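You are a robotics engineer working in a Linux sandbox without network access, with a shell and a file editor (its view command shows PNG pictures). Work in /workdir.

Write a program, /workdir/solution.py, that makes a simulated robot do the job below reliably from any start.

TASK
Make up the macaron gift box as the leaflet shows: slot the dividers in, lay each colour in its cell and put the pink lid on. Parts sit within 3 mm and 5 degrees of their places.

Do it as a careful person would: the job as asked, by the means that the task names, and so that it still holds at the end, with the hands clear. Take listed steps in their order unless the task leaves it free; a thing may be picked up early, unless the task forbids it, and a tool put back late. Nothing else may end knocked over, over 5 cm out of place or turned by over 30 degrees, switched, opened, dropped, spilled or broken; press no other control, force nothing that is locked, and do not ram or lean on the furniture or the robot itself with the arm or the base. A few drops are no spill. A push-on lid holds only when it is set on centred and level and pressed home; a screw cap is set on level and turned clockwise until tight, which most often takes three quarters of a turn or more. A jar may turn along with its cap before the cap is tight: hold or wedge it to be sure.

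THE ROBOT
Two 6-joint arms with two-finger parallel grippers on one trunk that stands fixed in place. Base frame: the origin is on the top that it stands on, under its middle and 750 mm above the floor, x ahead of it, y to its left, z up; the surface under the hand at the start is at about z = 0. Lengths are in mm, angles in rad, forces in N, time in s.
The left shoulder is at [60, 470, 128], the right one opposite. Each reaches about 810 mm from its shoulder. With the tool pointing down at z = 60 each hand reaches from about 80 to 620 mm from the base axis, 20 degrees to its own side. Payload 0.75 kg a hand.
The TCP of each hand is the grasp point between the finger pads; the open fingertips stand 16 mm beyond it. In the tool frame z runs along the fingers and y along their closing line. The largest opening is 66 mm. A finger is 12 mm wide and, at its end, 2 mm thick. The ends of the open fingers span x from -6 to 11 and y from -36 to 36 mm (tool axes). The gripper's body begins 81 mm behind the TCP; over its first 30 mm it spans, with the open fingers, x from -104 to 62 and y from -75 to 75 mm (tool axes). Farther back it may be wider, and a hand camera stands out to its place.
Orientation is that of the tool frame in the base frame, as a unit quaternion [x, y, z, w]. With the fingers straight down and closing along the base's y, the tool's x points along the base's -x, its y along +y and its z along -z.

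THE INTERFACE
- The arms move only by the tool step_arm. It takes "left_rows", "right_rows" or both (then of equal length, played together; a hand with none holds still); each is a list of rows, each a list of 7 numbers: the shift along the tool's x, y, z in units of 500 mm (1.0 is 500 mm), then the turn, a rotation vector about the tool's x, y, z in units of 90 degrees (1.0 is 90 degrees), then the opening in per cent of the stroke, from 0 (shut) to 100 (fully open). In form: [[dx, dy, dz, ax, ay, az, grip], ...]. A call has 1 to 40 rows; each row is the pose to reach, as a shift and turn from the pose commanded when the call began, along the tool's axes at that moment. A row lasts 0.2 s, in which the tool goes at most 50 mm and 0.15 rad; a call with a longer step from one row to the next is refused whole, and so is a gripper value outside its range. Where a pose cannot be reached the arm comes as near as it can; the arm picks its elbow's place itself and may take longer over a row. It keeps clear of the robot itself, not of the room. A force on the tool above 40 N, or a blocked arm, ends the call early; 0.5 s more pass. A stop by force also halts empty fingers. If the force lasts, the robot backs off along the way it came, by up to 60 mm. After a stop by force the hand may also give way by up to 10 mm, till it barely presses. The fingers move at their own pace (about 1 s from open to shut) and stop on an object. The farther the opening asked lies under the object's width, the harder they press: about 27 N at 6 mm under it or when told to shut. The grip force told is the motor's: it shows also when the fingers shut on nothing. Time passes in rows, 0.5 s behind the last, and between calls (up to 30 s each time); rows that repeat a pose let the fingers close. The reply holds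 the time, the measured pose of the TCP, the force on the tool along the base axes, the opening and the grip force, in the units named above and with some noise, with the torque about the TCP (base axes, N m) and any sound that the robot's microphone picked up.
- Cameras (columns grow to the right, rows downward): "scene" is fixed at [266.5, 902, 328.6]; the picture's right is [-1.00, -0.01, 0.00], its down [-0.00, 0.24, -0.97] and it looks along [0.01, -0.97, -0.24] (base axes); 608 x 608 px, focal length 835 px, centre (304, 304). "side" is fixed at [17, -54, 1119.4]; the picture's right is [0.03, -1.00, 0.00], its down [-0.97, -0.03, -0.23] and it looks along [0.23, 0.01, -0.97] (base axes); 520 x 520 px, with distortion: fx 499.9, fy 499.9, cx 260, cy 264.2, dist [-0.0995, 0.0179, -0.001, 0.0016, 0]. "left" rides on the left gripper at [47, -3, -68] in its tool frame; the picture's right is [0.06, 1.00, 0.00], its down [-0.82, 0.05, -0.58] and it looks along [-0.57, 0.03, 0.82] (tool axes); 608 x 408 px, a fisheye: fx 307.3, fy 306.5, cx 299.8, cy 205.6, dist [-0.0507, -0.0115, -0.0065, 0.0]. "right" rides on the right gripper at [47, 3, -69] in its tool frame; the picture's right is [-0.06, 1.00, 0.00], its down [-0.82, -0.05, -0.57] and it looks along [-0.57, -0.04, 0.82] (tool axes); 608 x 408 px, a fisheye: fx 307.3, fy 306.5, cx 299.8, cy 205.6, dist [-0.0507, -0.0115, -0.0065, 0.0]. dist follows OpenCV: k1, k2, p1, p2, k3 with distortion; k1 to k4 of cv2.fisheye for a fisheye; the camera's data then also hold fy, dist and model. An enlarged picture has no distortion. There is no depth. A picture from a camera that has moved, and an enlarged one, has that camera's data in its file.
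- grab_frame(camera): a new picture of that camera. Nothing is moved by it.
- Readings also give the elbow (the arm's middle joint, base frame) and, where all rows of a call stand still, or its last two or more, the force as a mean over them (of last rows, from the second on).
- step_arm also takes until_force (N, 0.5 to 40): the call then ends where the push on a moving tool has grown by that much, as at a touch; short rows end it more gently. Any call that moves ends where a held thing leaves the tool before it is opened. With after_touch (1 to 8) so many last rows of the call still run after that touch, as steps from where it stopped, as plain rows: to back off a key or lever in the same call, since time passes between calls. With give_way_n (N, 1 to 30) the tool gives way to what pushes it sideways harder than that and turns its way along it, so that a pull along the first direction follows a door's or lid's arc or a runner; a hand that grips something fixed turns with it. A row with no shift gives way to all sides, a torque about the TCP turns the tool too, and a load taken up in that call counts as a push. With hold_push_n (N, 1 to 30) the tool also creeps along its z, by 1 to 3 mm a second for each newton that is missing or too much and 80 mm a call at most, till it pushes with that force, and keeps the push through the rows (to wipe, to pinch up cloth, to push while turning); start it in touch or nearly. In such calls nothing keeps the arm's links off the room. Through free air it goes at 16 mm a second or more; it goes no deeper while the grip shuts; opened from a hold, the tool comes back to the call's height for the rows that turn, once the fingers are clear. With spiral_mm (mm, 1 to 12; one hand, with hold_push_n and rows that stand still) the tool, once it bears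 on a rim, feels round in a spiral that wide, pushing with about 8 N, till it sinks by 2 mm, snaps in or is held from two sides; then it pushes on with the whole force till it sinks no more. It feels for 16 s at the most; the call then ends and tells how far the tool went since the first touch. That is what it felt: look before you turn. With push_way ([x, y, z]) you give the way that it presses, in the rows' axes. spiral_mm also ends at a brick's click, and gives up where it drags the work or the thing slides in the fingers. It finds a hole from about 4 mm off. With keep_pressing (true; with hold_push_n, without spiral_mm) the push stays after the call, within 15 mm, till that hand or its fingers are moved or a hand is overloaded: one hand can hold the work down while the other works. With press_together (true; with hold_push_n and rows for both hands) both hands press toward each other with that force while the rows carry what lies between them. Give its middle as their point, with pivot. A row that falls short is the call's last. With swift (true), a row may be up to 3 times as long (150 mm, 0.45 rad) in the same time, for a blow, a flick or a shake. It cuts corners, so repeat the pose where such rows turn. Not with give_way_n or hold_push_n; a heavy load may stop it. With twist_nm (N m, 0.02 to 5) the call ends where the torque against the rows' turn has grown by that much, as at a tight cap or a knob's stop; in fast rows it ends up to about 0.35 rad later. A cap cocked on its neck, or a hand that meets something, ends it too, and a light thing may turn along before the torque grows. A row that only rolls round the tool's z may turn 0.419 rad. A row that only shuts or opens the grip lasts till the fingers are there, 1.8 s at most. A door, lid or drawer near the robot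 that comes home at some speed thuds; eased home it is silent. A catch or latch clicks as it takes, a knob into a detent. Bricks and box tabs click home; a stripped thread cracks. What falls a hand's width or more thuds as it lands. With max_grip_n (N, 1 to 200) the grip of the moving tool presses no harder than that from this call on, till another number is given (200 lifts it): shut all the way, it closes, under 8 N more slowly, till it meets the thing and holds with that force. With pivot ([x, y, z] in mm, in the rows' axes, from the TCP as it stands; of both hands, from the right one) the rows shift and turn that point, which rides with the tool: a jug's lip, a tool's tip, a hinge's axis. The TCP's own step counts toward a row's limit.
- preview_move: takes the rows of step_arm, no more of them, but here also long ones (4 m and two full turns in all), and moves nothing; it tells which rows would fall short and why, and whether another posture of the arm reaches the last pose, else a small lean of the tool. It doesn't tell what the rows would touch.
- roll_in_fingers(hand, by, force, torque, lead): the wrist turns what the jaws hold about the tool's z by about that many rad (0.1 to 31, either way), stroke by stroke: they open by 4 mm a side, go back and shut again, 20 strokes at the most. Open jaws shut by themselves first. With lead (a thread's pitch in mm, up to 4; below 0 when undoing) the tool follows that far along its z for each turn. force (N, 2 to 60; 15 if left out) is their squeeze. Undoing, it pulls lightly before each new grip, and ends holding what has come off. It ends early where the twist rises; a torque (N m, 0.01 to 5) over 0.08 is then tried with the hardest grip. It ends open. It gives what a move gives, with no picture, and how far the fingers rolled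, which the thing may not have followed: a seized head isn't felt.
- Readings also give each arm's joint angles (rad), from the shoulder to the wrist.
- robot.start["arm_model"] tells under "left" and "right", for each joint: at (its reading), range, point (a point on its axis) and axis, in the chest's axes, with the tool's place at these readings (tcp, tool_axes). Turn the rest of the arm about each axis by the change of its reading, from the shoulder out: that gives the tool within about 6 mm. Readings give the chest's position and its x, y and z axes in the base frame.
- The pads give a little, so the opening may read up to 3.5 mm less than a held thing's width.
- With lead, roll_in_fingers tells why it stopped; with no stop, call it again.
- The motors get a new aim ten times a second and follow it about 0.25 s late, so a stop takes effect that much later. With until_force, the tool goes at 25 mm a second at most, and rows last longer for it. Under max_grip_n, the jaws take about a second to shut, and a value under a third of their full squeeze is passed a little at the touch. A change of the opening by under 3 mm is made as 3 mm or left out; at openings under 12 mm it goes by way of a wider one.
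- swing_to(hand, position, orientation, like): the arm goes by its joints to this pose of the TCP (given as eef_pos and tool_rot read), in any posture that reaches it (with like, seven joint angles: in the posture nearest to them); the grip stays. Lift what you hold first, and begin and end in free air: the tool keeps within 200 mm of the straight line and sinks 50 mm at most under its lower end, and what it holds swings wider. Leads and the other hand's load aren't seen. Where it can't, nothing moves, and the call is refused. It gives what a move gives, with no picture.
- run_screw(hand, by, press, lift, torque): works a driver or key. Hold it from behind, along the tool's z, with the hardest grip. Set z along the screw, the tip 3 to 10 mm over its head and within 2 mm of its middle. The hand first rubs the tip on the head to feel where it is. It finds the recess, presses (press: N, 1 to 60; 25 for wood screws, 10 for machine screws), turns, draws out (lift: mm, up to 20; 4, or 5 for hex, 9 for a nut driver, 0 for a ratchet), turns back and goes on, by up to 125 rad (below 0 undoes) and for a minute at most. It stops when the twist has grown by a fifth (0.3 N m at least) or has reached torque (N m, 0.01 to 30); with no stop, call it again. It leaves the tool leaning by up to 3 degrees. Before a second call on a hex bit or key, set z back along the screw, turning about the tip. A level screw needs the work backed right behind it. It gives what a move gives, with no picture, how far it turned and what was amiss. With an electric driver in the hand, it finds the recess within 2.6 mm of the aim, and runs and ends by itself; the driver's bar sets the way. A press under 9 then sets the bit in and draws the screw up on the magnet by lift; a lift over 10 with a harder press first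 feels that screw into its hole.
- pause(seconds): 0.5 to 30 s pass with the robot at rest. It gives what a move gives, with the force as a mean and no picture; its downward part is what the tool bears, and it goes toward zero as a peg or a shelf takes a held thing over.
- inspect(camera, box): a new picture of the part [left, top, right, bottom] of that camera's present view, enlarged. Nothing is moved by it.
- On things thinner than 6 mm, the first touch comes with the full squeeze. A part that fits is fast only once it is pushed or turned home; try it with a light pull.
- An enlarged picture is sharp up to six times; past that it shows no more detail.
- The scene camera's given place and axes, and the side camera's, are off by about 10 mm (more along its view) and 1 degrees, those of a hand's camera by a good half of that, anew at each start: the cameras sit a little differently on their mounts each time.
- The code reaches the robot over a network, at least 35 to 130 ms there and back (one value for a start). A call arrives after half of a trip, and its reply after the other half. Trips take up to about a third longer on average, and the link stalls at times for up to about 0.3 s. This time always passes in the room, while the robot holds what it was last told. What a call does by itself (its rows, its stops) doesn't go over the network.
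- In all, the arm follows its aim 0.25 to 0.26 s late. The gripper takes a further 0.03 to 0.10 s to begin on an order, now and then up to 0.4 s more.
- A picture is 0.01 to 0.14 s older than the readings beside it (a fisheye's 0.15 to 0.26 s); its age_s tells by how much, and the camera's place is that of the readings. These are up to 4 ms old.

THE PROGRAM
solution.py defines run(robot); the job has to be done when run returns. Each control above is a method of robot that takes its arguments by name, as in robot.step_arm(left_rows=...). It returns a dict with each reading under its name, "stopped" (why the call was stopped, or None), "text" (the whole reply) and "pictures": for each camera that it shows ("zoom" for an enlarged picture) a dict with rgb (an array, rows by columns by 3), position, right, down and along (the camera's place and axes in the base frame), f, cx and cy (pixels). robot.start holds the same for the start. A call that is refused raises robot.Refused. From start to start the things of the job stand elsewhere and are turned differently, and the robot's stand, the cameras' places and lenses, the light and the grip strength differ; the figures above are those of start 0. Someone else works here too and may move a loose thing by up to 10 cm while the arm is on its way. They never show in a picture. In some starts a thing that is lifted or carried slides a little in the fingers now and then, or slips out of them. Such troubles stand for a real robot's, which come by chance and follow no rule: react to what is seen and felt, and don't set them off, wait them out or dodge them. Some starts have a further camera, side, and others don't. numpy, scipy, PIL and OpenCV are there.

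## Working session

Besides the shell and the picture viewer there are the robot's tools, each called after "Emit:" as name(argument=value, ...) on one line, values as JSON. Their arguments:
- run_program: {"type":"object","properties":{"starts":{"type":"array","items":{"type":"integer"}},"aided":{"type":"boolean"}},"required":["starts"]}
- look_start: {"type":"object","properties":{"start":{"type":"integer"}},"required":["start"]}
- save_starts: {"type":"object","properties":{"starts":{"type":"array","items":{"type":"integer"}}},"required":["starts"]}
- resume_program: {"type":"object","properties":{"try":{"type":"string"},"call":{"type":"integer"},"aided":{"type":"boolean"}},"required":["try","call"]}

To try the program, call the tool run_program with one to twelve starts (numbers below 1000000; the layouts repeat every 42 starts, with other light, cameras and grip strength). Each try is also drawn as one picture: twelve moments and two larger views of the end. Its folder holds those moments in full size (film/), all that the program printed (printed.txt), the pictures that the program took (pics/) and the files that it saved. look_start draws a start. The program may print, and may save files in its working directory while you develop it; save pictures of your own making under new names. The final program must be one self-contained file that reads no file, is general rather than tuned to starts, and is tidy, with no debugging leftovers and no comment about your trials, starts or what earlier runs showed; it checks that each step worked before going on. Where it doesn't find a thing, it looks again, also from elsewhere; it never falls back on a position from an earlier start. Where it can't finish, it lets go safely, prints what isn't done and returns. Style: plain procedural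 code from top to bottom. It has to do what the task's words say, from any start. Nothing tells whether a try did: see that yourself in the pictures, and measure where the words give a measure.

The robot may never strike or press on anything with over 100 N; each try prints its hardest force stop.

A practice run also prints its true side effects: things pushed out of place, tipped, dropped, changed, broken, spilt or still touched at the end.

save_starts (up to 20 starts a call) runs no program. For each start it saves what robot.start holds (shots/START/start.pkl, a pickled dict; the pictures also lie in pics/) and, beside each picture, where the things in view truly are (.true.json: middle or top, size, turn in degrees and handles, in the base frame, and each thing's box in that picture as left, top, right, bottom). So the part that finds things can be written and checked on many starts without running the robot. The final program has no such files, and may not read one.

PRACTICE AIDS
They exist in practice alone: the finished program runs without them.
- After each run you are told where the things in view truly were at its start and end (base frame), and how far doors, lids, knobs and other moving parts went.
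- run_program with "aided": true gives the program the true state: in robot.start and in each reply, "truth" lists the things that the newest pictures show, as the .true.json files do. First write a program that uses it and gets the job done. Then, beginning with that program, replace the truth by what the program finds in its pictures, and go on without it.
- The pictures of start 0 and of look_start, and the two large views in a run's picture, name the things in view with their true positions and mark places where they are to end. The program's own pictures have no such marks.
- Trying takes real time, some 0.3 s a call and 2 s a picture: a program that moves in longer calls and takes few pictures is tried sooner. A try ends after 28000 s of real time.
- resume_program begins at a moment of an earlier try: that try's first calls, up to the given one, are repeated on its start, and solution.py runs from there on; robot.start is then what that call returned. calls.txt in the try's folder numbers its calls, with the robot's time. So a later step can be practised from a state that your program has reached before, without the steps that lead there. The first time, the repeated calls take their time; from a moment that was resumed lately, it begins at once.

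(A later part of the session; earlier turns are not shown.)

```bash
cd /workdir && sed -n 470,1095p solution.py
```

```text
    """Takes an arm's joints and its camera's nominal mount from what the robot tells at the start."""
    model = robot.start['arm_model'][hand]
    joints = [index for index, axis in enumerate(model['axis']) if np.any(axis)]
    axes = np.array(model['axis'], float)[joints]
    chest = np.array(robot.start['chest position'])
    tool = frame(chest + model['tcp'], Rotation.from_matrix(np.transpose(model['tool_axes'])).as_rotvec())
    mount = inverse(tool) @ camera_pose(robot.start['pictures'][hand])
    angles = np.array(model['at'])[joints]
    arms[hand] = dict(axes=axes / np.linalg.norm(axes, axis=1)[:, None], limits=np.array(model['range'])[joints],
                      points=chest + np.array(model['point'])[joints], first_angles=angles, first_tool=tool,
                      mount=mount, errors=np.zeros(16), angles=angles, moves=10, opening=FULL_GAP, load=None,
                      gap=robot.start[hand + '_finger_gap'], white=np.ones(3, np.float32), balks=[])
    arms[hand]['command'] = angles + 0.85 * droop(hand, angles)
    add_thing(hand, hand_shape(), tool)
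    for side in (-1, 1):
        add_thing(f'{hand} finger {side}', finger_shape(side), tool, hand)
    note_hand(hand)


def read_tool(hand, angles):
    """The tool's pose as the robot reads it at these joint angles, and its Jacobian."""
    arm, pose, axes, points = arms[hand], np.eye(4), [], []
    for axis, point, turn in zip(arm['axes'], arm['points'], angles - arm['first_angles']):
        axes.append(pose[:3, :3] @ axis)
        points.append(apply(pose, point))
        joint = frame(turn=axis * turn)
        joint[:3, 3] = point - joint[:3, :3] @ point
        pose = pose @ joint
    pose = pose @ arm['first_tool']
    return pose, np.c_[np.cross(axes, pose[:3, 3] - points), axes].T


def true_tool(hand, angles, errors=None):
    """The same with the arm's errors: joint offsets, sag, and a misfit at the hand."""
    errors = arms[hand]['errors'] if errors is None else errors
    sag = np.r_[0, errors[6:10], 0] * read_tool(hand, angles)[1][2] / 500
    pose, jacobian = read_tool(hand, angles + errors[:6] + sag)
    return pose @ frame(errors[10:13], errors[13:]), jacobian


def droop(hand, angles):
    """How far the commands have to lead the joints to bear the arm's own weight."""
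    levers = read_tool(hand, angles)[1][2] / 500
    return np.array([0, 0.028 * levers[1] - 0.01 * levers[2], 0.015 * levers[2], 0, 0, 0])


def solve(hand, target, angles, kinematics=true_tool):
    """The joint angles near the given ones that bring the tool to a pose, or None."""
    for _ in range(30):
        pose, jacobian = kinematics(hand, angles)
        miss = difference(pose, target)
        if np.abs(miss * (1, 1, 1, 200, 200, 200)).max() < 0.01:
            return angles
        step = np.linalg.lstsq(jacobian, miss, rcond=1e-7)[0]
        angles = angles + step / max(1, np.abs(step).max() / 0.4)
    return None


def other_hand(hand):
    return HANDS[1 - HANDS.index(hand)]


def shoulder(hand):
    return arms[hand]['points'][1]


def bearing(hand, point):
    """The heading from an arm's shoulder to a point."""
    return np.arctan2(point[1] - shoulder(hand)[1], point[0] - shoulder(hand)[0])


def posture(hand, target):
    """The joint angles for a tool pose, with the elbow up; None if that is not well within reach."""
    arm = arms[hand]
    wrist = apply(target, (0, 0, -200))
    if not 130 < np.linalg.norm((wrist - shoulder(hand))[:2]) < np.linalg.norm(wrist - shoulder(hand)) + 1 < 597:
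        return None
    outward = bearing(hand, wrist)
    seed = np.array([outward, 0.3, 1.3, 0, 1.5, wrap(outward - heading_of(target) + np.pi)])
    angles = solve(hand, target, seed * (arm['axes'][0, 2], 1, 1, 1, 1, arm['axes'][0, 2]))
    if angles is None:
        return None
    angles = wrap(angles)
    inside = np.all((angles > arm['limits'][:, 0] + 0.05) & (angles < arm['limits'][:, 1] - 0.05))
    return angles if inside and angles[2] > 0.33 and angles[4] > 0.3 else None


def elbow_jut(hand, angles):
    """How much nearer than is safe an elbow comes to the wall on the right."""
    arm = arms[hand]
    swing, tilt = (frame(turn=arm['axes'][joint] * (angles - arm['first_angles'])[joint]) for joint in (0, 1))
    elbow = shoulder(hand) + apply(swing @ tilt, arm['points'][2] - shoulder(hand))
    return max(0, room['wall'] + 93 - elbow[1])


def off_the_wall(hand, angles):
    """The same joint angles, or ones with the hand so much farther out that the elbow clears the wall."""
    pose = true_tool(hand, angles)[0]
    outward = upright((0, 0, 0), bearing(hand, pose[:3, 3]))[:3, 0]
    while elbow_jut(hand, angles) > 0:
        pose = frame((0.5 + elbow_jut(hand, angles) / 2) * outward) @ pose
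        angles, before = solve(hand, pose, angles), angles
        if angles is None:
            return before
    return angles


def crowding(target):
    """How far a hand at this pose juts toward the leaflet at the table's back, the trunk or an arm's foot."""
    corners = apply(target, [(30, 78, -85), (30, -78, -85), (-30, 78, -85), (-30, -78, -85),
                             (-135, 0, -150), (-104, 40, -85), (-104, -40, -85), (70, 0, -70)])
    x, y, z = corners.T
    leaflet = np.minimum(np.minimum(x - 0.5 * z - 430, 300 - np.abs(y)), 320 - z)
    feet = min(np.linalg.norm((corners[:4] - shoulder(hand))[:, :2], axis=1).min() for hand in HANDS)
    return max(0, leaflet.max(), (110 - np.hypot(x, y)).max(), 110 - feet)


def reachable(hand, targets):
    return all(posture(hand, target) is not None for target in targets)


def easiest(hand, options, costs=None):
    """Of several options, each a list of tool poses, the index of the one that the arm reaches most easily."""
    rated = []
    for index, option in enumerate(options):
        postures = [posture(hand, target) for target in option]
        if all(angles is not None for angles in postures):
            rolls = [arms[hand]['angles'][5]] + [angles[5] for angles in postures]
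            effort = np.abs(np.diff(rolls)).sum() + 10 * max(0, np.abs(rolls[1:]).max() - 2.4)
            squeeze = sum(map(crowding, option)) + max(elbow_jut(hand, angles) for angles in postures) / 3
            balks = sum(np.linalg.norm(difference(pose, target) * (1, 1, 0, 100, 100, 100)) < 30
                        for pose in arms[hand]['balks'] for target in option)
            rated.append((effort + squeeze + 30 * balks + (costs[index] if costs else 0), index))
    require(rated, f'the {hand} hand does not reach its work')
    return min(rated)[1]


def note_hand(hand):
    """Puts the hand, its fingers and its load where the newest readings say."""
    tool = true_tool(hand, arms[hand]['angles'])[0]
    place(hand, tool)
    for side in (-1, 1):
        things[f'{hand} finger {side}']['pose'] = tool @ frame((0, side * arms[hand]['gap'] / 2, 0))


def note_readings(reply):
    for hand, arm in arms.items():
        pose = frame(reply[hand + '_eef_pos'], Rotation.from_quat(reply[hand + '_tool_rot']).as_rotvec())
        seed = np.delete(reply[hand + '_joint angles'], 2)
        angles = solve(hand, pose, seed, read_tool)
        arm.update(angles=seed if angles is None else angles, gap=reply[hand + '_finger_gap'])
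        note_hand(hand)


def check_load(hand, reply):
    """Ends the attempt if what a hand held has slipped out."""
    name = arms[hand]['load']
    if name and ('left the tool' in (reply['stopped'] or '') or arms[hand]['gap'] < things[name]['width'] / 2):
        arms[hand]['load'] = things[name]['on'] = None
        raise RuntimeError(f'the {name} slipped out of the fingers')


def drive(robot, hand, commands, **limits):
    """Sends joint commands as rows. Returns whether all of them ran to their end."""
    arm = arms[hand]
    for first in range(0, len(commands), 40):
        back = inverse(read_tool(hand, arm['command'])[0])
        rows = [twist(back @ read_tool(hand, command)[0]) / np.repeat((500, np.pi / 2), 3)
                for command in commands[first:first + 40]]
        rows = [row.tolist() + [float(np.clip(100 * arm['opening'] / FULL_GAP, 0, 100))] for row in rows]
        reply = robot.step_arm(**{hand + '_rows': rows}, **limits)
        note_readings(reply)
        arm['command'] = commands[first:first + 40][-1]
        cut_short = reply['stopped'] or f'{hand} hand out of reach' in reply['text']
        if cut_short:
            arm.update(command=arm['angles'] + 0.5 * droop(hand, arm['angles']), moves=0)
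        check_load(hand, reply)
        if cut_short:
            arm['balks'].append(things[hand]['pose'])
            return False
    return True


def move(robot, hand, target, pace=35, touching=False, **limits):
    """Moves the tool along a straight line, by at most pace mm a row. Returns whether it went all the way.

    Friction leaves each joint some play behind its command, so the command leads it by that much.
    Where the joints come to rest corrects the known command, unless the tool is touching something.
    """
    arm, goal = arms[hand], posture(hand, target)
    if goal is None:
        return False
    start, origin = arm['angles'], things[hand]['pose'][:3, 3]
    distance = np.linalg.norm(target[:3, 3] - origin)
    turn = np.linalg.norm(difference(things[hand]['pose'], target)[3:])
    count = int(1.3 * max(distance / pace, turn / 0.1, np.abs(goal - start).max() / 0.1)) + 1
    shares = np.arange(1, count + 1) / count
    angles, commands = start, [arm['command']]
    for share in shares - 0.5 * np.sin(2 * np.pi * shares) / (2 * np.pi):
        between = start + share * (goal - start)
        pose = true_tool(hand, between)[0]
        pose[:3, 3] = origin + share * (target[:3, 3] - origin)
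        previous, angles = angles, solve(hand, pose, between)
        angles = off_the_wall(hand, between if angles is None else angles)
        command = angles + droop(hand, angles) + PLAY * np.clip((angles - previous) * count / 0.002, -1, 1)
        step = difference(read_tool(hand, commands[-1])[0], read_tool(hand, command)[0])
        parts = int(max(np.linalg.norm(step[:3]) / 46, np.linalg.norm(step[3:]) / 0.135)) + 1
        commands += list(np.linspace(commands[-1], command, parts + 1)[1:])
    if not drive(robot, hand, commands[1:] + commands[-1:], **limits):
        return False
    if not touching:
        arm['moves'] += 1
        arm['command'] = arm['command'] - max(0.06, 0.7 / arm['moves']) * np.clip(angles - arm['angles'], -0.02, 0.02)
    return True


def settle(robot, hand, target, tolerance=(0.8, 1.2), pace=20):
    """Moves in free air, and corrects until the tool is within a tolerance sideways and in height."""
    for _ in range(6):
        if not move(robot, hand, target, pace):
            return False
        miss = difference(things[hand]['pose'], target)
        if np.linalg.norm(miss[:2]) < tolerance[0] and abs(miss[2]) < tolerance[1] and np.abs(miss[3:]).max() < 0.008:
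            break
    return True


def set_fingers(robot, hand, opening, force=200):
    """Opens or shuts the fingers while the arm stands still. Returns the gap at which they stop."""
    arms[hand]['opening'] = opening
    drive(robot, hand, [arms[hand]['command']] * 3, max_grip_n=force)
    for _ in range(6):
        gap = arms[hand]['gap']
        drive(robot, hand, [arms[hand]['command']])
        if abs(arms[hand]['gap'] - gap) < 0.3:
            break
    return arms[hand]['gap']


def rise(robot, hand, height, pace=20):
    """Lifts the fingertips to a height, and draws them inward where that is out of reach."""
    pose = things[hand]['pose']
    climb = height - apply(pose, FINGERTIP)[2]
    outward = upright((0, 0, 0), bearing(hand, pose[:3, 3]))[:3, 0]
    for inward in range(0, 200, 10):
        target = frame(np.array((0, 0, climb)) - inward * outward) @ pose
        if climb > 1 and posture(hand, target) is not None:
            return move(robot, hand, target, pace)
    return climb <= 1


def travel(robot, hand, target, height=75, pace=35):
    """Goes to a pose without letting the fingertips sink under a height on the way.

    The lid goes round the leaflet: it is drawn in toward the shoulder before it crosses the table.
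    """
    rise(robot, hand, height)
    above = raised(target, max(0, height - apply(target, FINGERTIP)[2]))
    for end in (things[hand]['pose'], above):
        if arms[hand]['load'] == 'lid' and end[0, 3] > 360:
            outward = (end[:3, 3] - shoulder(hand)) * (1, 1, 0)
            move(robot, hand, frame(outward * (330 - end[0, 3]) / outward[0]) @ end, pace)
    if above[2, 3] > target[2, 3] + 3 and posture(hand, above) is not None:
        move(robot, hand, above, pace)
    return move(robot, hand, target, pace)


def park(robot, hand):
    """Draws a hand back to its own side of the table."""
    target = pointing(shoulder(hand) * (0, 0.9, 0) + (290, 0, 190), 0)
    if np.linalg.norm(difference(things[hand]['pose'], target)[:3]) > 30:
        travel(robot, hand, target, 110)


# ---------------------------------------------------------------- finding things

UNSEEN = frame((0, 0, -1000))
RESTING = (10, 10, 2, 0.01, 0.01, 0.08)
UNSURE = (25, 25, 25, 0.08, 0.08, 0.15)
ASKEW = (15, 15, 15, 0.15, 0.15, 0.15)
LEVEL = (0.001, 0.001, 0.001)
GRID = np.stack(np.meshgrid(np.arange(-100, 780, 4), np.arange(-700, 700, 4), indexing='ij'), -1)


def as_view(hand, picture):
    """A picture with its camera's true pose, and with its colours as shares of the table's."""
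    arm = arms[hand]
    return dict(picture, hand=hand, angles=arm['angles'], pose=things[hand]['pose'] @ arm['mount'],
                image=picture['rgb'] / arm['white'])


def take_view(robot, hand):
    return as_view(hand, robot.grab_frame(camera=hand)['pictures'][hand])


def enlarged_view(robot, hand, point, radius):
    """An enlarged picture of the room round a point."""
    lens = robot.start['pictures'][hand]
    seen = apply(inverse(things[hand]['pose'] @ arms[hand]['mount']), point)
    half = min(200, radius * lens['f'] / np.linalg.norm(seen))
    middle = np.clip(project(lens, seen)[0], half, np.array(lens['rgb'].shape[1::-1]) - half)
    part = [int(value) for value in np.r_[middle - half, middle + half]]
    return as_view(hand, robot.inspect(camera=hand, box=part)['pictures']['zoom'])


def find_mount(hand, view):
    """Finds how a camera truly sits on its hand from where it sees the fingertips."""
    tool, best = things[hand]['pose'], (None, 0)
    for shift in ((0, 0), (8, 0), (-8, 0), (0, 8), (0, -8), (8, 8), (-8, -8), (8, -8), (-8, 8)):
        if best[1] < 0.8:
            best = best_fit(best, fit(view, hand, (8, 8, 8, 0.015, 0.015, 0.015), tool @ frame(shift + (0,))))
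    if best[1] > 0.6:
        arms[hand]['mount'] = inverse(best[0]) @ view['pose']
    return best[1] > 0.6


def viewpoint(hand, point, heading=None, distance=190, lean=0):
    """A tool pose from which the camera sees a point just short of the fingertips.

    The tool leans outward by the given angle, or by the nearest one at which the arm gets there.
< truncated lines 321-327 >
...tance), (0, np.pi, 0))
            target[:3, 3] -= back * upright((0, 0, 0), outward)[:3, 0]
            angles = posture(hand, target)
            if angles is not None and not elbow_jut(hand, angles):
                return target
    return things[hand]['pose']


def sweep(robot, hand, outward=0.45, stops=(180, 330, 480, 610)):
    """Pictures along the table, on a line so far from its middle toward the hand's shoulder."""
    views = []
    for ahead in stops:
        travel(robot, hand, viewpoint(hand, (ahead, outward * shoulder(hand)[1], 0), 0, 300))
        views.append(take_view(robot, hand))
    return views


def from_above(view, height, masks):
    """The colours that a picture shows at the points of the grid, and how steeply it sees them.

    The steepness is 0 where a point is not seen, or is hidden by the hand or by one of the masking things.
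    """
    hand = view['hand']
    camera = true_tool(hand, view['angles'])[0] @ arms[hand]['mount']
    points = np.c_[GRID.reshape(-1, 2), np.full(GRID.size // 2, height)]
    steep = (camera[2, 3] - height) / np.linalg.norm(points - camera[:3, 3], axis=1)
    seen = apply(inverse(camera), points)
    pixels = project(view, seen)
    clear = in_picture(view, pixels) & (steep > 0.5)
    for foot in ((0, 0, 0), shoulder('left'), shoulder('right')):
        clear &= np.linalg.norm((points - foot)[:, :2], axis=1) > 100
    to_camera = inverse(things[hand]['pose'] @ arms[hand]['mount'])
    scene = [(things[name]['shape'], to_camera @ things[name]['pose']) for name in family(hand)]
    scene += [(things[name]['shape'], inverse(camera) @ things[name]['pose']) for name in masks]
    clear[clear] = cast(scene, seen[clear] / np.linalg.norm(seen[clear], axis=1)[:, None])[2] < 0
    colours = cv2.remap(cv2.GaussianBlur(view['image'], (0, 0), 1), pixels.reshape(GRID.shape).astype(np.float32),
                        None, cv2.INTER_LINEAR)
    return colours, (steep * clear).reshape(GRID.shape[:2])


def mosaic(views, height, masks=()):
    """The table from above, each spot from the picture that sees it most steeply, and which spots are seen."""
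    colours, steep = map(np.array, zip(*(from_above(view, height, masks) for view in views)))
    return np.take_along_axis(colours, steep.argmax(0)[None, ..., None], 0)[0], steep.max(0) > 0


def find_wall(views):
    """Notes where the table ends on the right, which is where the wall stands."""
    colours, seen = mosaic(views, 0)
    table = ((likeness(colours, TABLE) > 0.5) & seen)[(GRID[:, 0, 0] > 200) & (GRID[:, 0, 0] < 640)].mean(0)
    across = GRID[0, :, 1]
    room['wall'] = across[(across < room['wall']) & (table < 0.25)].max(initial=-660)


def rectangle(half, heading, hole=(-1, -1)):
    """A filter that takes the mean over a turned rectangle of the grid, less a hole in it."""
    span = np.arange(-36, 37) * 4
    x, y = np.meshgrid(span, span, indexing='ij')
    along = np.abs(x * np.cos(heading) + y * np.sin(heading))
    across = np.abs(y * np.cos(heading) - x * np.sin(heading))
    inside = (along <= half[0]) & (across <= half[1]) & ((along > hole[0]) | (across > hole[1]))
    return (inside / inside.sum()).astype(np.float32)


def peaks(scores, least, apart):
    """The grid indices of the highest scores that lie some mm apart, best first."""
    scores, found = scores.copy(), []
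    while scores.max() > least and len(found) < 6:
        found.append(np.unravel_index(scores.argmax(), scores.shape))
        scores[np.linalg.norm(GRID - GRID[found[-1]], axis=2) < apart] = -np.inf
    return found


def candidates(views, name):
    """The likeliest poses of a thing in some pictures, by its colours and outline from above."""
    if 'macaron' in name:
        colours, seen = mosaic(views, 19)
        like = (likeness(colours, things[name]['shape']['materials'][0]) * seen).astype(np.float32)
        disc = cv2.filter2D(like, -1, rectangle((13, 13), 0))
        scores = disc - cv2.filter2D(like, -1, rectangle((34, 34), 0, (26, 26)))
        scores[(np.linalg.norm(GRID - shoulder('left')[:2], axis=2) > 630) | (GRID[..., 1] > 535)] = 0
        for twin in twins(name):
            scores[np.linalg.norm(GRID - things[twin]['pose'][:2, 3], axis=2) < 28] = 0
        return [frame((*GRID[peak], FLOOR)) for peak in peaks(scores, 0.4, 34)[:3]]
    if 'divider' in name:
        half, hole = (half_length(name), 10), (-1, -1)
        colours, seen = mosaic(views, 14, [other for other in SEATS if other != name])
        like = likeness(colours, GOLD)
        ground = 1 - like
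    else:
        half, hole, materials, height = {'box': ((102, 52), (-1, -1), (CARD, GOLD, BLUE, BEIGE, RED, ORANGE), 13),
                                         'lid': ((106, 56), (88, 38), (PINK, WINE), 22),
                                         'rack': ((65, 62), (-1, -1), (SLATE, GOLD), 8)}[name]
        colours, seen = mosaic(views, height)
        like = np.max([likeness(colours, material) for material in materials], 0)
        ground = likeness(colours, TABLE)
    like, ground = np.where(seen, like, 0.25), np.where(seen, ground, 0.5)
    headings = np.arange(0, np.pi, np.pi / 36)
    scores = np.array([cv2.filter2D(like, -1, rectangle(half, heading, hole))
                       * cv2.filter2D(ground, -1, rectangle(np.add(half, 24), heading, np.add(half, 8)))
                       for heading in headings])
    return [upright((*GRID[peak], 0), headings[scores[:, peak[0], peak[1]].argmax()])
            for peak in peaks(scores.max(0), 0.15, 80)[:3]]


def nearest_turn(pose, old, turns):
    """The pose of a thing that looks the same so many times a turn, turned to lie nearest to its old one."""
    step = 2 * np.pi / turns
    return pose @ upright((0, 0, 0), step * np.round(wrap(heading_of(old) - heading_of(pose)) / step))


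def search(view, name, slack, any_way_round):
    """Looks for a thing anywhere near the middle of a picture. Returns its pose and the share of its edges."""
    old, best = things[name]['pose'], (None, 0)
    for start in candidates([view], name)[:2]:
        start = nearest_turn(start, old, 4 if name == 'rack' else 2)
        for turn in range(4 if any_way_round else 1):
            best = best_fit(best, fit(view, name, slack, start @ upright((0, 0, 0), turn * np.pi / 2)))
        if best[1] > 0.75:
            break
    return best


def look(robot, hand, name, slack=RESTING):
    """Takes a picture and notes where a thing stands in it. Returns whether it was found."""
    view, thing = take_view(robot, hand), things[name]
    if 'macaron' in name:
        return recognise_macaron(view, name)
    if 'divider' in name:
        return recognise_fallen([view], name)
    expected = thing['pose'] if slack is ASKEW else upright(thing['pose'][:3, 3] * (1, 1, 0), heading_of(thing['pose']))
    pose, share = fit(view, name, slack, expected)
    any_way_round = name == 'rack' and slack is UNSURE
    if share < 0.7 or any_way_round:
        wider = np.maximum(slack, (15, 15, 0, 0, 0, 0.1))
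        pose, share = best_fit((pose, share), search(view, name, wider, any_way_round))
    if share < 0.5:
        return False
    if slack is RESTING and np.linalg.norm(pose[:2, 3] - expected[:2, 3]) > 8:
        thing['touches'] += 1
    place(name, pose)
    sightings.append(dict(hand=hand, angles=view['angles'], spot=(name, thing['touches']),
                          seen=inverse(view['pose']) @ pose))
    return True


def recognise_macaron(view, name):
    """Notes where a macaron is in a picture: as expected, elsewhere, on top of other things, or not lying flat."""
    old = things[name]['pose']
    pose, share = fit(view, name, (8, 8, 2) + LEVEL, upright(old[:3, 3], heading_of(old)))
    for spot in candidates([view], name)[:2] if share < 0.7 else ():
        for height in (0, 12, 24):
            start = upright(raised(spot, height)[:3, 3], heading_of(old))
            pose, share = best_fit((pose, share), fit(view, name, (8, 8, 3) + LEVEL, start))
    if share < 0.7 and recognise_fallen([view], name, max(0.55, share + 0.2)):
        return True
    if share > 0.45:
        place(name, pose)
    return share > 0.45


def rate_pose(views, name, pose):
    """Fits a fallen thing to some pictures in turn. Returns its pose, and a score that slightly prefers it upright."""
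    slacks = ((10, 10, 10, 0.3, 0.2, 0.2), (4, 4, 4, 0.1, 0.04, 0.04), (2, 2, 2, 0.05, 0.02, 0.02))
    shares, centre = [], things[name]['shape']['centre']
    for view, slack in zip(views, slacks):
        place(view['hand'], view['pose'] @ inverse(arms[view['hand']]['mount']))
        pose, share = fit(view, name, slack, pose)
        shares.append(share)
    sunk = max(0, -outline(name, pose)[:, 2].min())
    mistaken = any(np.linalg.norm(middle_of(twin) - apply(pose, centre)) < 12 for twin in twins(name))
    return raised(pose, sunk), 0 if mistaken else np.mean(shares) + 0.01 * pose[2, 2] - 0.03 * max(0, sunk - 3)


def recognise_fallen(views, name, least=0.55):
    """Notes how a fallen thing lies in some pictures: flat, leaning or on its edge, on the table or on other things."""
    camera, centre = views[0]['pose'][:3, 3], frame(things[name]['shape']['centre'])

    def rolled(pose, angle):
        return pose @ centre @ frame(turn=(angle, 0, 0)) @ inverse(centre)

    starts = [things[name]['pose']]
    if name in SEATS:
        starts.append(things['box']['pose'] @ SEATS[name])
        heights, turns, rolls = (8, 28), (0,), (0, 0.8, -0.8, 1.57, -1.57, 2.4, -2.4)
    else:
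        heights, turns, rolls = (22, 36), np.arange(4) * np.pi / 4, (0.6, -0.6, 1.57)
    for spot, height, turn, roll in product(candidates(views[:1], name)[:2], heights, turns, rolls):
        point = camera + (raised(spot, 14)[:3, 3] - camera) * (camera[2] - height) / (camera[2] - 14)
        starts.append(rolled(upright(point, heading_of(spot) + turn) @ inverse(centre), roll))
    best = best_fit(*(rate_pose(views, name, start) for start in starts))
    pose, score = best_fit(best, rate_pose(views, name, rolled(best[0], np.pi)))
    if score > least:
        place(name, pose)
    return score > least


def refine(view, name, slack, least=0.55):
    """Corrects a thing's pose from a picture that should show it. Returns whether it is about there."""
    pose, share = fit(view, name, slack)
    for shift in np.r_[np.diag(slack), -np.diag(slack)] if share <= least else ():
        other = fit(view, name, slack, things[name]['pose'] @ frame(shift[:3], shift[3:]))
        if other[1] > max(share, 0.55):
            pose, share = other
    if share > least:
        place(name, pose)
    return share > least


def calibrate():
    """Finds the errors of the arms under which the sightings agree and show the things flat on the table."""
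    spread = np.tile(np.r_[0.02, 0.02, 0.02, 0.05, 0.05, 0.05, [0.015] * 4, 1, 1, 1, [0.005] * 3], len(HANDS))
    spots = {sighting['spot'] for sighting in sightings}
    groups = [[sighting['spot'] == spot for sighting in sightings] for spot in spots]

    def misfits(shares):
        errors = dict(zip(HANDS, np.split(shares * spread, len(HANDS))))
        poses = np.array([true_tool(sighting['hand'], sighting['angles'], errors[sighting['hand']])[0]
                          @ arms[sighting['hand']]['mount'] @ sighting['seen'] for sighting in sightings])
        parts = [shares, poses[:, 2, 3], 200 * poses[:, 2, :2].ravel()]
        for group in groups:
            headings = np.arctan2(poses[group, 1, 0], poses[group, 0, 0])
            flat = np.c_[poses[group, :2, 3], 150 * wrap(2 * (headings - headings[0]))]
            parts.append((flat - flat.mean(0)).ravel())
        return np.concatenate(parts)

    result = least_squares(misfits, np.concatenate([arms[hand]['errors'] for hand in HANDS]) / spread,
                           loss='soft_l1', f_scale=2, max_nfev=15)
    for hand, errors in zip(HANDS, np.split(result.x * spread, len(HANDS))):
        arms[hand]['errors'] = errors
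        note_hand(hand)
    for sighting in sightings:
        name, touches = sighting['spot']
        if touches == things[name]['touches']:
            place(name, true_tool(sighting['hand'], sighting['angles'])[0] @ arms[sighting['hand']]['mount']
                  @ sighting['seen'])


def is_unseen(name):
    return things[name]['pose'][2, 3] < -100


def hover(robot, hand, name, turn, aside=0):
    """Brings a camera over a thing: across it, then turned by an angle, then moved to the side."""
    point = middle_of(name) * (1, 1, 0)
    outward = bearing(hand, point)
    heading = outward + wrap(2 * (heading_of(things[name]['pose']) + turn - outward) + np.pi) / 2
    travel(robot, hand, viewpoint(hand, apply(upright(point, heading), (0, aside, 0)), heading))


def study(robot, hand, name):
    """Looks at a fallen thing from above and from two sides to make out how it lies."""
    views = []
    for turn, aside in ((0, 0), (np.pi / 2, 70), (np.pi / 2, -70)):
        hover(robot, hand, name, turn, aside)
        views.append(take_view(robot, hand))
    require(recognise_fallen(views, name), f'the {name} is not to be seen')


def find(robot, hand, name, slack=RESTING, views=None):
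    """Looks at a thing from above. If it isn't there, looks over the table for it and tries again."""
    park(robot, other_hand(hand))
    last = things[name]['pose']
    spots = candidates(views, name) if views else [] if is_unseen(name) else [last]
    for turn in (0, 0.8):
        for pose in spots:
            place(name, nearest_turn(pose, things[name]['pose'], 2))
            hover(robot, hand, name, turn)
            if look(robot, hand, name, slack):
                return
        if not turn:
            views = sweep(robot, hand, 0.45, (40, 180, 330, 480, 610)) + sweep(robot, hand, 0, (400, 200))
            spots = candidates(views, name)
    place(name, last)
    raise RuntimeError(f'the {name} is not to be seen')


def survey(robot, hand, names):
    """Finds the named things, and looks at them from several sides to calibrate the arm.

    Returns the pictures of the hand's side of the table.
    """
    park(robot, other_hand(hand))
    views = sweep(robot, hand)
    arms[hand]['white'] = table_colour(views)
    for view in views:
        view['image'] = view['rgb'] / arms[hand]['white']
    require(find_mount(hand, views[-1]), f'the {hand} fingers are not to be seen')
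    for name in names:
        find(robot, hand, name, UNSURE, views if is_unseen(name) else None)
        calibrate()
        for turn, distance, lean in ((1.4, 150, 0), (-1.4, 160, 0.1), (0, 150, 0.4))[:3 if name == 'box' else 1]:
            point = things[name]['pose'][:3, 3]
            travel(robot, hand, viewpoint(hand, point, bearing(hand, point) + turn, distance, lean))
            look(robot, hand, name, UNSURE)
        calibrate()
    return views


# ---------------------------------------------------------------- taking and setting down
```

```bash
cd /workdir && sed -n 1095,1360p solution.py
```

```text
# ---------------------------------------------------------------- taking and setting down

HALF_TURNS = (upright((0, 0, 0), 0), upright((0, 0, 0), np.pi))


def tool_for(name, pose):
    """The tool pose that brings a held thing to a pose."""
    return pose @ inverse(things[name]['pose']) @ things[things[name]['on']]['pose']


def in_box(pose):
    """A pose in the box's axes, as one in the base frame."""
    return things['box']['pose'] @ pose


def against_box(name):
    """A thing's pose in the box's axes."""
    return inverse(things['box']['pose']) @ things[name]['pose']


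def has_stayed(name, pose, slack):
    """Whether a thing is still at a pose, give or take so many mm or hundredths of a rad."""
    return np.abs(difference(pose, things[name]['pose']) * (1, 1, 1, 100, 100, 100)).max() < slack


def square_up(hand, name, grip):
    """Notes that a held thing sits square between the pads."""
    miss = twist(inverse(things[hand]['pose']) @ things[name]['pose'] @ grip) * (1, 0, 1, 0, 1, 0)
    place(name, things[hand]['pose'] @ frame(miss[:3], miss[3:]) @ inverse(grip))


def drawn_back(tool, distance):
    return tool @ frame((0, 0, -distance))


def approach(robot, hand, name, grip, sight, opening):
    """Brings the open fingers up to a grip on a thing, and looks at it twice on the way. Returns the tool's goal."""
    for distance, gap, way, slack in ((55, FULL_GAP, travel, 25), (20, opening, move, 8)):
        arms[hand]['opening'], before = gap, things[name]['pose']
        require(way(robot, hand, drawn_back(before @ grip, distance)), f'the {name} is out of reach')
        require(sight() and has_stayed(name, before, slack), f'the {name} is no longer where it was')
    return things[name]['pose'] @ grip


def grasp(robot, hand, name, grip, force, widths):
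    """Shuts the fingers on a thing, and makes sure by their gap that they hold it."""
    thing, opening = things[name], arms[hand]['opening']
    gap = set_fingers(robot, hand, 0, force)
    if not widths[0] < gap < widths[1]:
        arms[hand]['balks'].append(things[hand]['pose'])
        set_fingers(robot, hand, opening)
        raise RuntimeError(f'the fingers missed the {name}')
    thing.update(on=hand, width=gap, taken_at=thing['pose'] @ grip, touches=thing['touches'] + 1)
    arms[hand]['load'] = name
    square_up(hand, name, grip)


def take(robot, hand, name, grip, sight, opening, force, widths):
    target = approach(robot, hand, name, grip, sight, opening)
    move(robot, hand, target, 8, touching=True)
    if abs((inverse(target) @ things[hand]['pose'])[2, 3]) > 5:
        arms[hand]['balks'].append(target)
        raise RuntimeError(f'the fingers did not get down to the {name}')
    settle(robot, hand, target, (1.2, 1), 8)
    grasp(robot, hand, name, grip, force, widths)


def carry(robot, name, pose, pace=5):
    """Moves a held thing to a pose where it may touch something."""
    move(robot, things[name]['on'], tool_for(name, pose), pace, touching=True)


def lift_off(robot, hand):
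    """Draws the empty fingers clear of the work and opens them."""
    height = apply(things[hand]['pose'], FINGERTIP)[2]
    if height < 120 and not move(robot, hand, drawn_back(things[hand]['pose'], 25), 10):
        rise(robot, hand, height + 25, 10)
    arms[hand]['opening'] = FULL_GAP
    rise(robot, hand, 85)


def let_go(robot, name, opening):
    hand = things[name]['on']
    arms[hand]['load'] = things[name]['on'] = None
    set_fingers(robot, hand, opening)
    lift_off(robot, hand)


def put_back(robot, hand):
    """Sets what a hand holds down where it took it."""
    name = arms[hand]['load']
    travel(robot, hand, raised(things[name]['taken_at'], 30))
    move(robot, hand, things[name]['taken_at'], 6, touching=True)
    let_go(robot, name, arms[hand]['gap'] + 12)


def bring_over_box(robot, name, pose):
    """Carries a held thing to a pose in the box's axes, and makes sure that the box is still there."""
    hand, before = things[name]['on'], things['box']['pose']
    require(travel(robot, hand, tool_for(name, in_box(pose)), 70, 25), 'the box is out of reach')
    require(look(robot, hand, 'box') and has_stayed('box', before, 20), 'the box has moved')


def finger_space(name, tool, opening):
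    """How far the open fingers and the hand at a pose are from the table and from all things but one."""
    points = np.r_[outline('left finger 1', frame((0, opening / 2, 0))), [(-104, 75, -81), (62, 75, -81)]]
    points = apply(tool, np.r_[points, points * (1, -1, 1)])
    gaps = [points[:, 2].min()]
    for other in set(things) - set(family('left') + family('right') + [name]):
        planes, within = things[other]['shape']['planes'], apply(inverse(things[other]['pose']), points)
        gaps.append((planes[..., :3] @ within.T + planes[..., 3:]).max(1).min())
    return min(gaps)


def free_room(robot, hand, masks=()):
    """Looks over the table. Returns how far each point of the grid is from all things but the masking ones."""
    colours, seen = mosaic(sweep(robot, hand, 0, (180, 300, 420)), 11, masks)
    taken = (seen & (likeness(colours, TABLE) < 0.2)).astype(np.uint8)
    return 4 * cv2.distanceTransform(1 - cv2.morphologyEx(taken, cv2.MORPH_OPEN, np.ones((3, 3))), cv2.DIST_L2, 5)


def room_round(points, spaces):
    """How far some points are from the nearest thing on a map of the free room."""
    return spaces[tuple(((points[:, :2] - GRID[0, 0]) / 4).round().astype(int).T)].min()


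def tip_over(robot, name):
    """Carries a thing that is held on edge to a free spot, leans it there and lets it sink onto its face."""
    hand, pose = things[name]['on'], frame(-middle_of(name)) @ things[name]['pose']
    face = pose[:3, np.ptp(outline(name, frame()), axis=0).argmin()]
    face = face if face[2] > 0 else -face
    hinge = np.cross(face, (0, 0, 1))
    pose = frame(turn=max(0, 0.55 - np.arcsin(face[2])) * hinge / (np.linalg.norm(hinge) + 1e-9)) @ pose
    pose = raised(pose, 2 - outline(name, pose)[:, 2].min())
    spaces = free_room(robot, hand)
    poses = [upright((x, y, 0), heading) @ pose for x, y, heading in
             product(range(180, 420, 30), range(-240, 250, 30), np.arange(8) * np.pi / 4)]
    poses.sort(key=lambda pose: np.linalg.norm((pose[:3, 3] - shoulder(hand))[:2]) / 20
               - min(45, room_round(outline(name, pose), spaces)))
    tools = [tool_for(name, pose) for pose in poses[:120]]
    costs = [rank / 10 + max(0, 5 - finger_space(name, tool, FULL_GAP / 2)) for rank, tool in enumerate(tools)]
    tool = tools[easiest(hand, [[raised(tool, 60), tool] for tool in tools], costs)]
    require(travel(robot, hand, raised(tool, 25), pace=20), f'there is no place to lay the {name} down')
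    move(robot, hand, tool, 6, touching=True)
    let_go(robot, name, arms[hand]['gap'] + 10)


def clearance(tool, other):
    """The room between two hands."""
    low, high = np.array((-135, -78, -200)), np.array((70, 78, -50))
    points = np.stack(np.meshgrid(*np.linspace(low, high, 5).T), -1).reshape(-1, 3)
    points = apply(inverse(other) @ tool, np.r_[points, [(0, 36, 16), (0, -36, 16)]])
    return np.linalg.norm(points - np.clip(points, low, high), axis=1).min()


def post_watcher(robot, hand, work):
    """Puts the other hand where it sees the box from a corner, clear of a hand's working pose."""
    box, watcher = things['box']['pose'], other_hand(hand)
    aims = [box @ turn @ upright((0, 0, 0), corner) for corner in (0.6, 0.85, -0.85, -0.6) for turn in HALF_TURNS]
    posts = [pointing(apply(aim, (-back, 0, 90)), heading_of(aim), 0.3) for aim in aims for back in (240, 280, 320)]
    costs = [max(0, 50 - clearance(post, work)) + np.linalg.norm((post - box)[:3, 3]) / 100 for post in posts]
    post = posts[easiest(watcher, [[post] for post in posts], costs)]
    if np.abs(difference(things[watcher]['pose'], post) * (1, 1, 1, 200, 200, 200)).max() > 20:
        if clearance(things[hand]['pose'], post) < 150:
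            park(robot, hand)
        travel(robot, watcher, post, 100)
    room.update(watcher=watcher, post=None)


def watch(robot, name, slack, least=0.55):
    """Lets the watching camera measure where a thing is against the box. Returns whether it saw both.

    The box tells where that camera truly is, which is kept for its next pictures from the same post.
    """
    watcher, unsure = room['watcher'], (12, 12, 12, 0.03, 0.03, 0.04)
    if room['post'] is not None:
        place(watcher, room['post'])
        unsure = (5, 5, 1, 0.005, 0.005, 0.03)
    view = enlarged_view(robot, watcher, apply(things['box']['pose'], (0, 0, 25)), 130)
    box, share = fit(view, 'box', unsure, along=[name])
    if share < 0.55:
        return False
    change = things['box']['pose'] @ inverse(box)
    room['post'] = change @ things[watcher]['pose']
    place(watcher, room['post'])
    return refine(dict(view, pose=change @ view['pose']), name, slack, least)


# ---------------------------------------------------------------- the box

UPRIGHT_REACH, LEANING_REACH = 562, 610


def stretch(box, hand):
    """How far an arm has to reach for its remaining work in a box that stands at a pose."""
    aside = 50 if any(things[name]['on'] != 'box' for name in SEATS) else 0
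    spots = [cell + (0,) for cell in PLAN] if hand == 'left' else [(-aside, 0, 0), (aside, 0, 0)]
    return np.linalg.norm((apply(box, spots) - shoulder(hand))[:, :2], axis=1).max()


def leeway(box, left_reach):
    """How far a box may shift and still be within the reach of both arms, with room for the hands by the trunk."""
    nearest = np.linalg.norm(apply(box, [cell + (0,) for cell in PLAN])[:, :2], axis=1).min()
    return min(left_reach - stretch(box, 'left'), UPRIGHT_REACH - stretch(box, 'right'), nearest - 112)


def empty_cells():
    return [cell for cell in PLAN if cell not in map(cell_round, MACARONS)]


def places_for_box(spaces):
    """Free places where both arms reach the box, the best first. The less the left hand has to lean, the better."""
    now = things['box']['pose']
    footprint = list(product(np.linspace(-106, 106, 27), np.linspace(-56, 56, 15), [0]))
    rated = []
    for x, y, heading in product(range(170, 330, 10), range(-90, 100, 5), np.arange(0, np.pi, np.pi / 18)):
        pose = nearest_turn(upright((x, y, 0), heading), now, 2)
        spare = leeway(pose, LEANING_REACH)
        free = room_round(apply(pose, footprint), spaces)
        if free > 4 and spare > 2:
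            cramp = max(0, 30 - free) + max(0, 12 - free) + max(0, 22 - spare) + max(0, 10 - spare)
            reach = max(535, stretch(pose, 'left'), stretch(pose, 'right') + 15)
            way = np.abs(difference(now, pose)) @ (0.01, 0.01, 0, 0, 0, 2)
            rated.append((cramp + reach / 2 + max(0, stretch(pose, 'left') - 545) * 0.7 + way, pose))
    return [pose for _, pose in sorted(rated, key=lambda entry: entry[0])]


def plan_box_move(hands, spaces):
    """One of some hands, its grip on a long wall beside an empty cell, and a better place for the box."""
    now = things['box']['pose']
    grips = [pointing((x, 50.5 * np.sign(y), RIM - 13), heading) for x, y in empty_cells() for heading in (0, np.pi)]
    for goal in places_for_box(spaces)[:60:10]:
        for hand in hands:
            plans = [(hand, grip, goal @ turn) for grip in grips for turn in HALF_TURNS]
            options = [[raised(now @ grip, 55), raised(end @ grip, 55)] for _, grip, end in plans]
            if any(reachable(hand, option) for option in options):
                return plans[easiest(hand, options, [abs(grip[0, 3]) / 20 for _, grip, _ in plans])]
    raise RuntimeError('the box cannot be brought within reach')


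def bring_box_within_reach(robot):
    """Carries the box by a wall to where both arms reach into it, unless they do already or it is full."""
    if leeway(things['box']['pose'], room['reach']) > 0 or not empty_cells():
        return
    hands = sorted((hand for hand in HANDS if not arms[hand]['load']),
                   key=lambda hand: np.linalg.norm(things['box']['pose'][:3, 3] - shoulder(hand)))
    park(robot, other_hand(hands[0]))
    hand, grip, goal = plan_box_move(hands, free_room(robot, hands[0], family('box')))
    room['reach'] = np.clip(stretch(goal, 'left') + 25, UPRIGHT_REACH, LEANING_REACH)
    park(robot, other_hand(hand))
    take(robot, hand, 'box', grip, lambda: look(robot, hand, 'box'), 22, 200, (0.7, 5))
    rise(robot, hand, 55, 10)
    carry(robot, 'box', raised(goal, 42), 20)
    carry(robot, 'box', raised(goal, -1), 8)
    let_go(robot, 'box', 22)
    find(robot, hand, 'box')
    require(leeway(things['box']['pose'], room['reach']) > 0, 'the box is still out of reach')


# ---------------------------------------------------------------- the dividers

SEATS = {'long divider': upright((0, 0, FLOOR), 0), 'short divider 1': upright((0, 0, FLOOR), np.pi / 2),
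         'short divider 2': upright((50, 0, FLOOR), np.pi / 2), 'short divider 3': upright((-50, 0, FLOOR), np.pi / 2)}
DIVIDER_GRIP = pointing((-22, 0, DIVIDER_HEIGHT - 11), 0)
```

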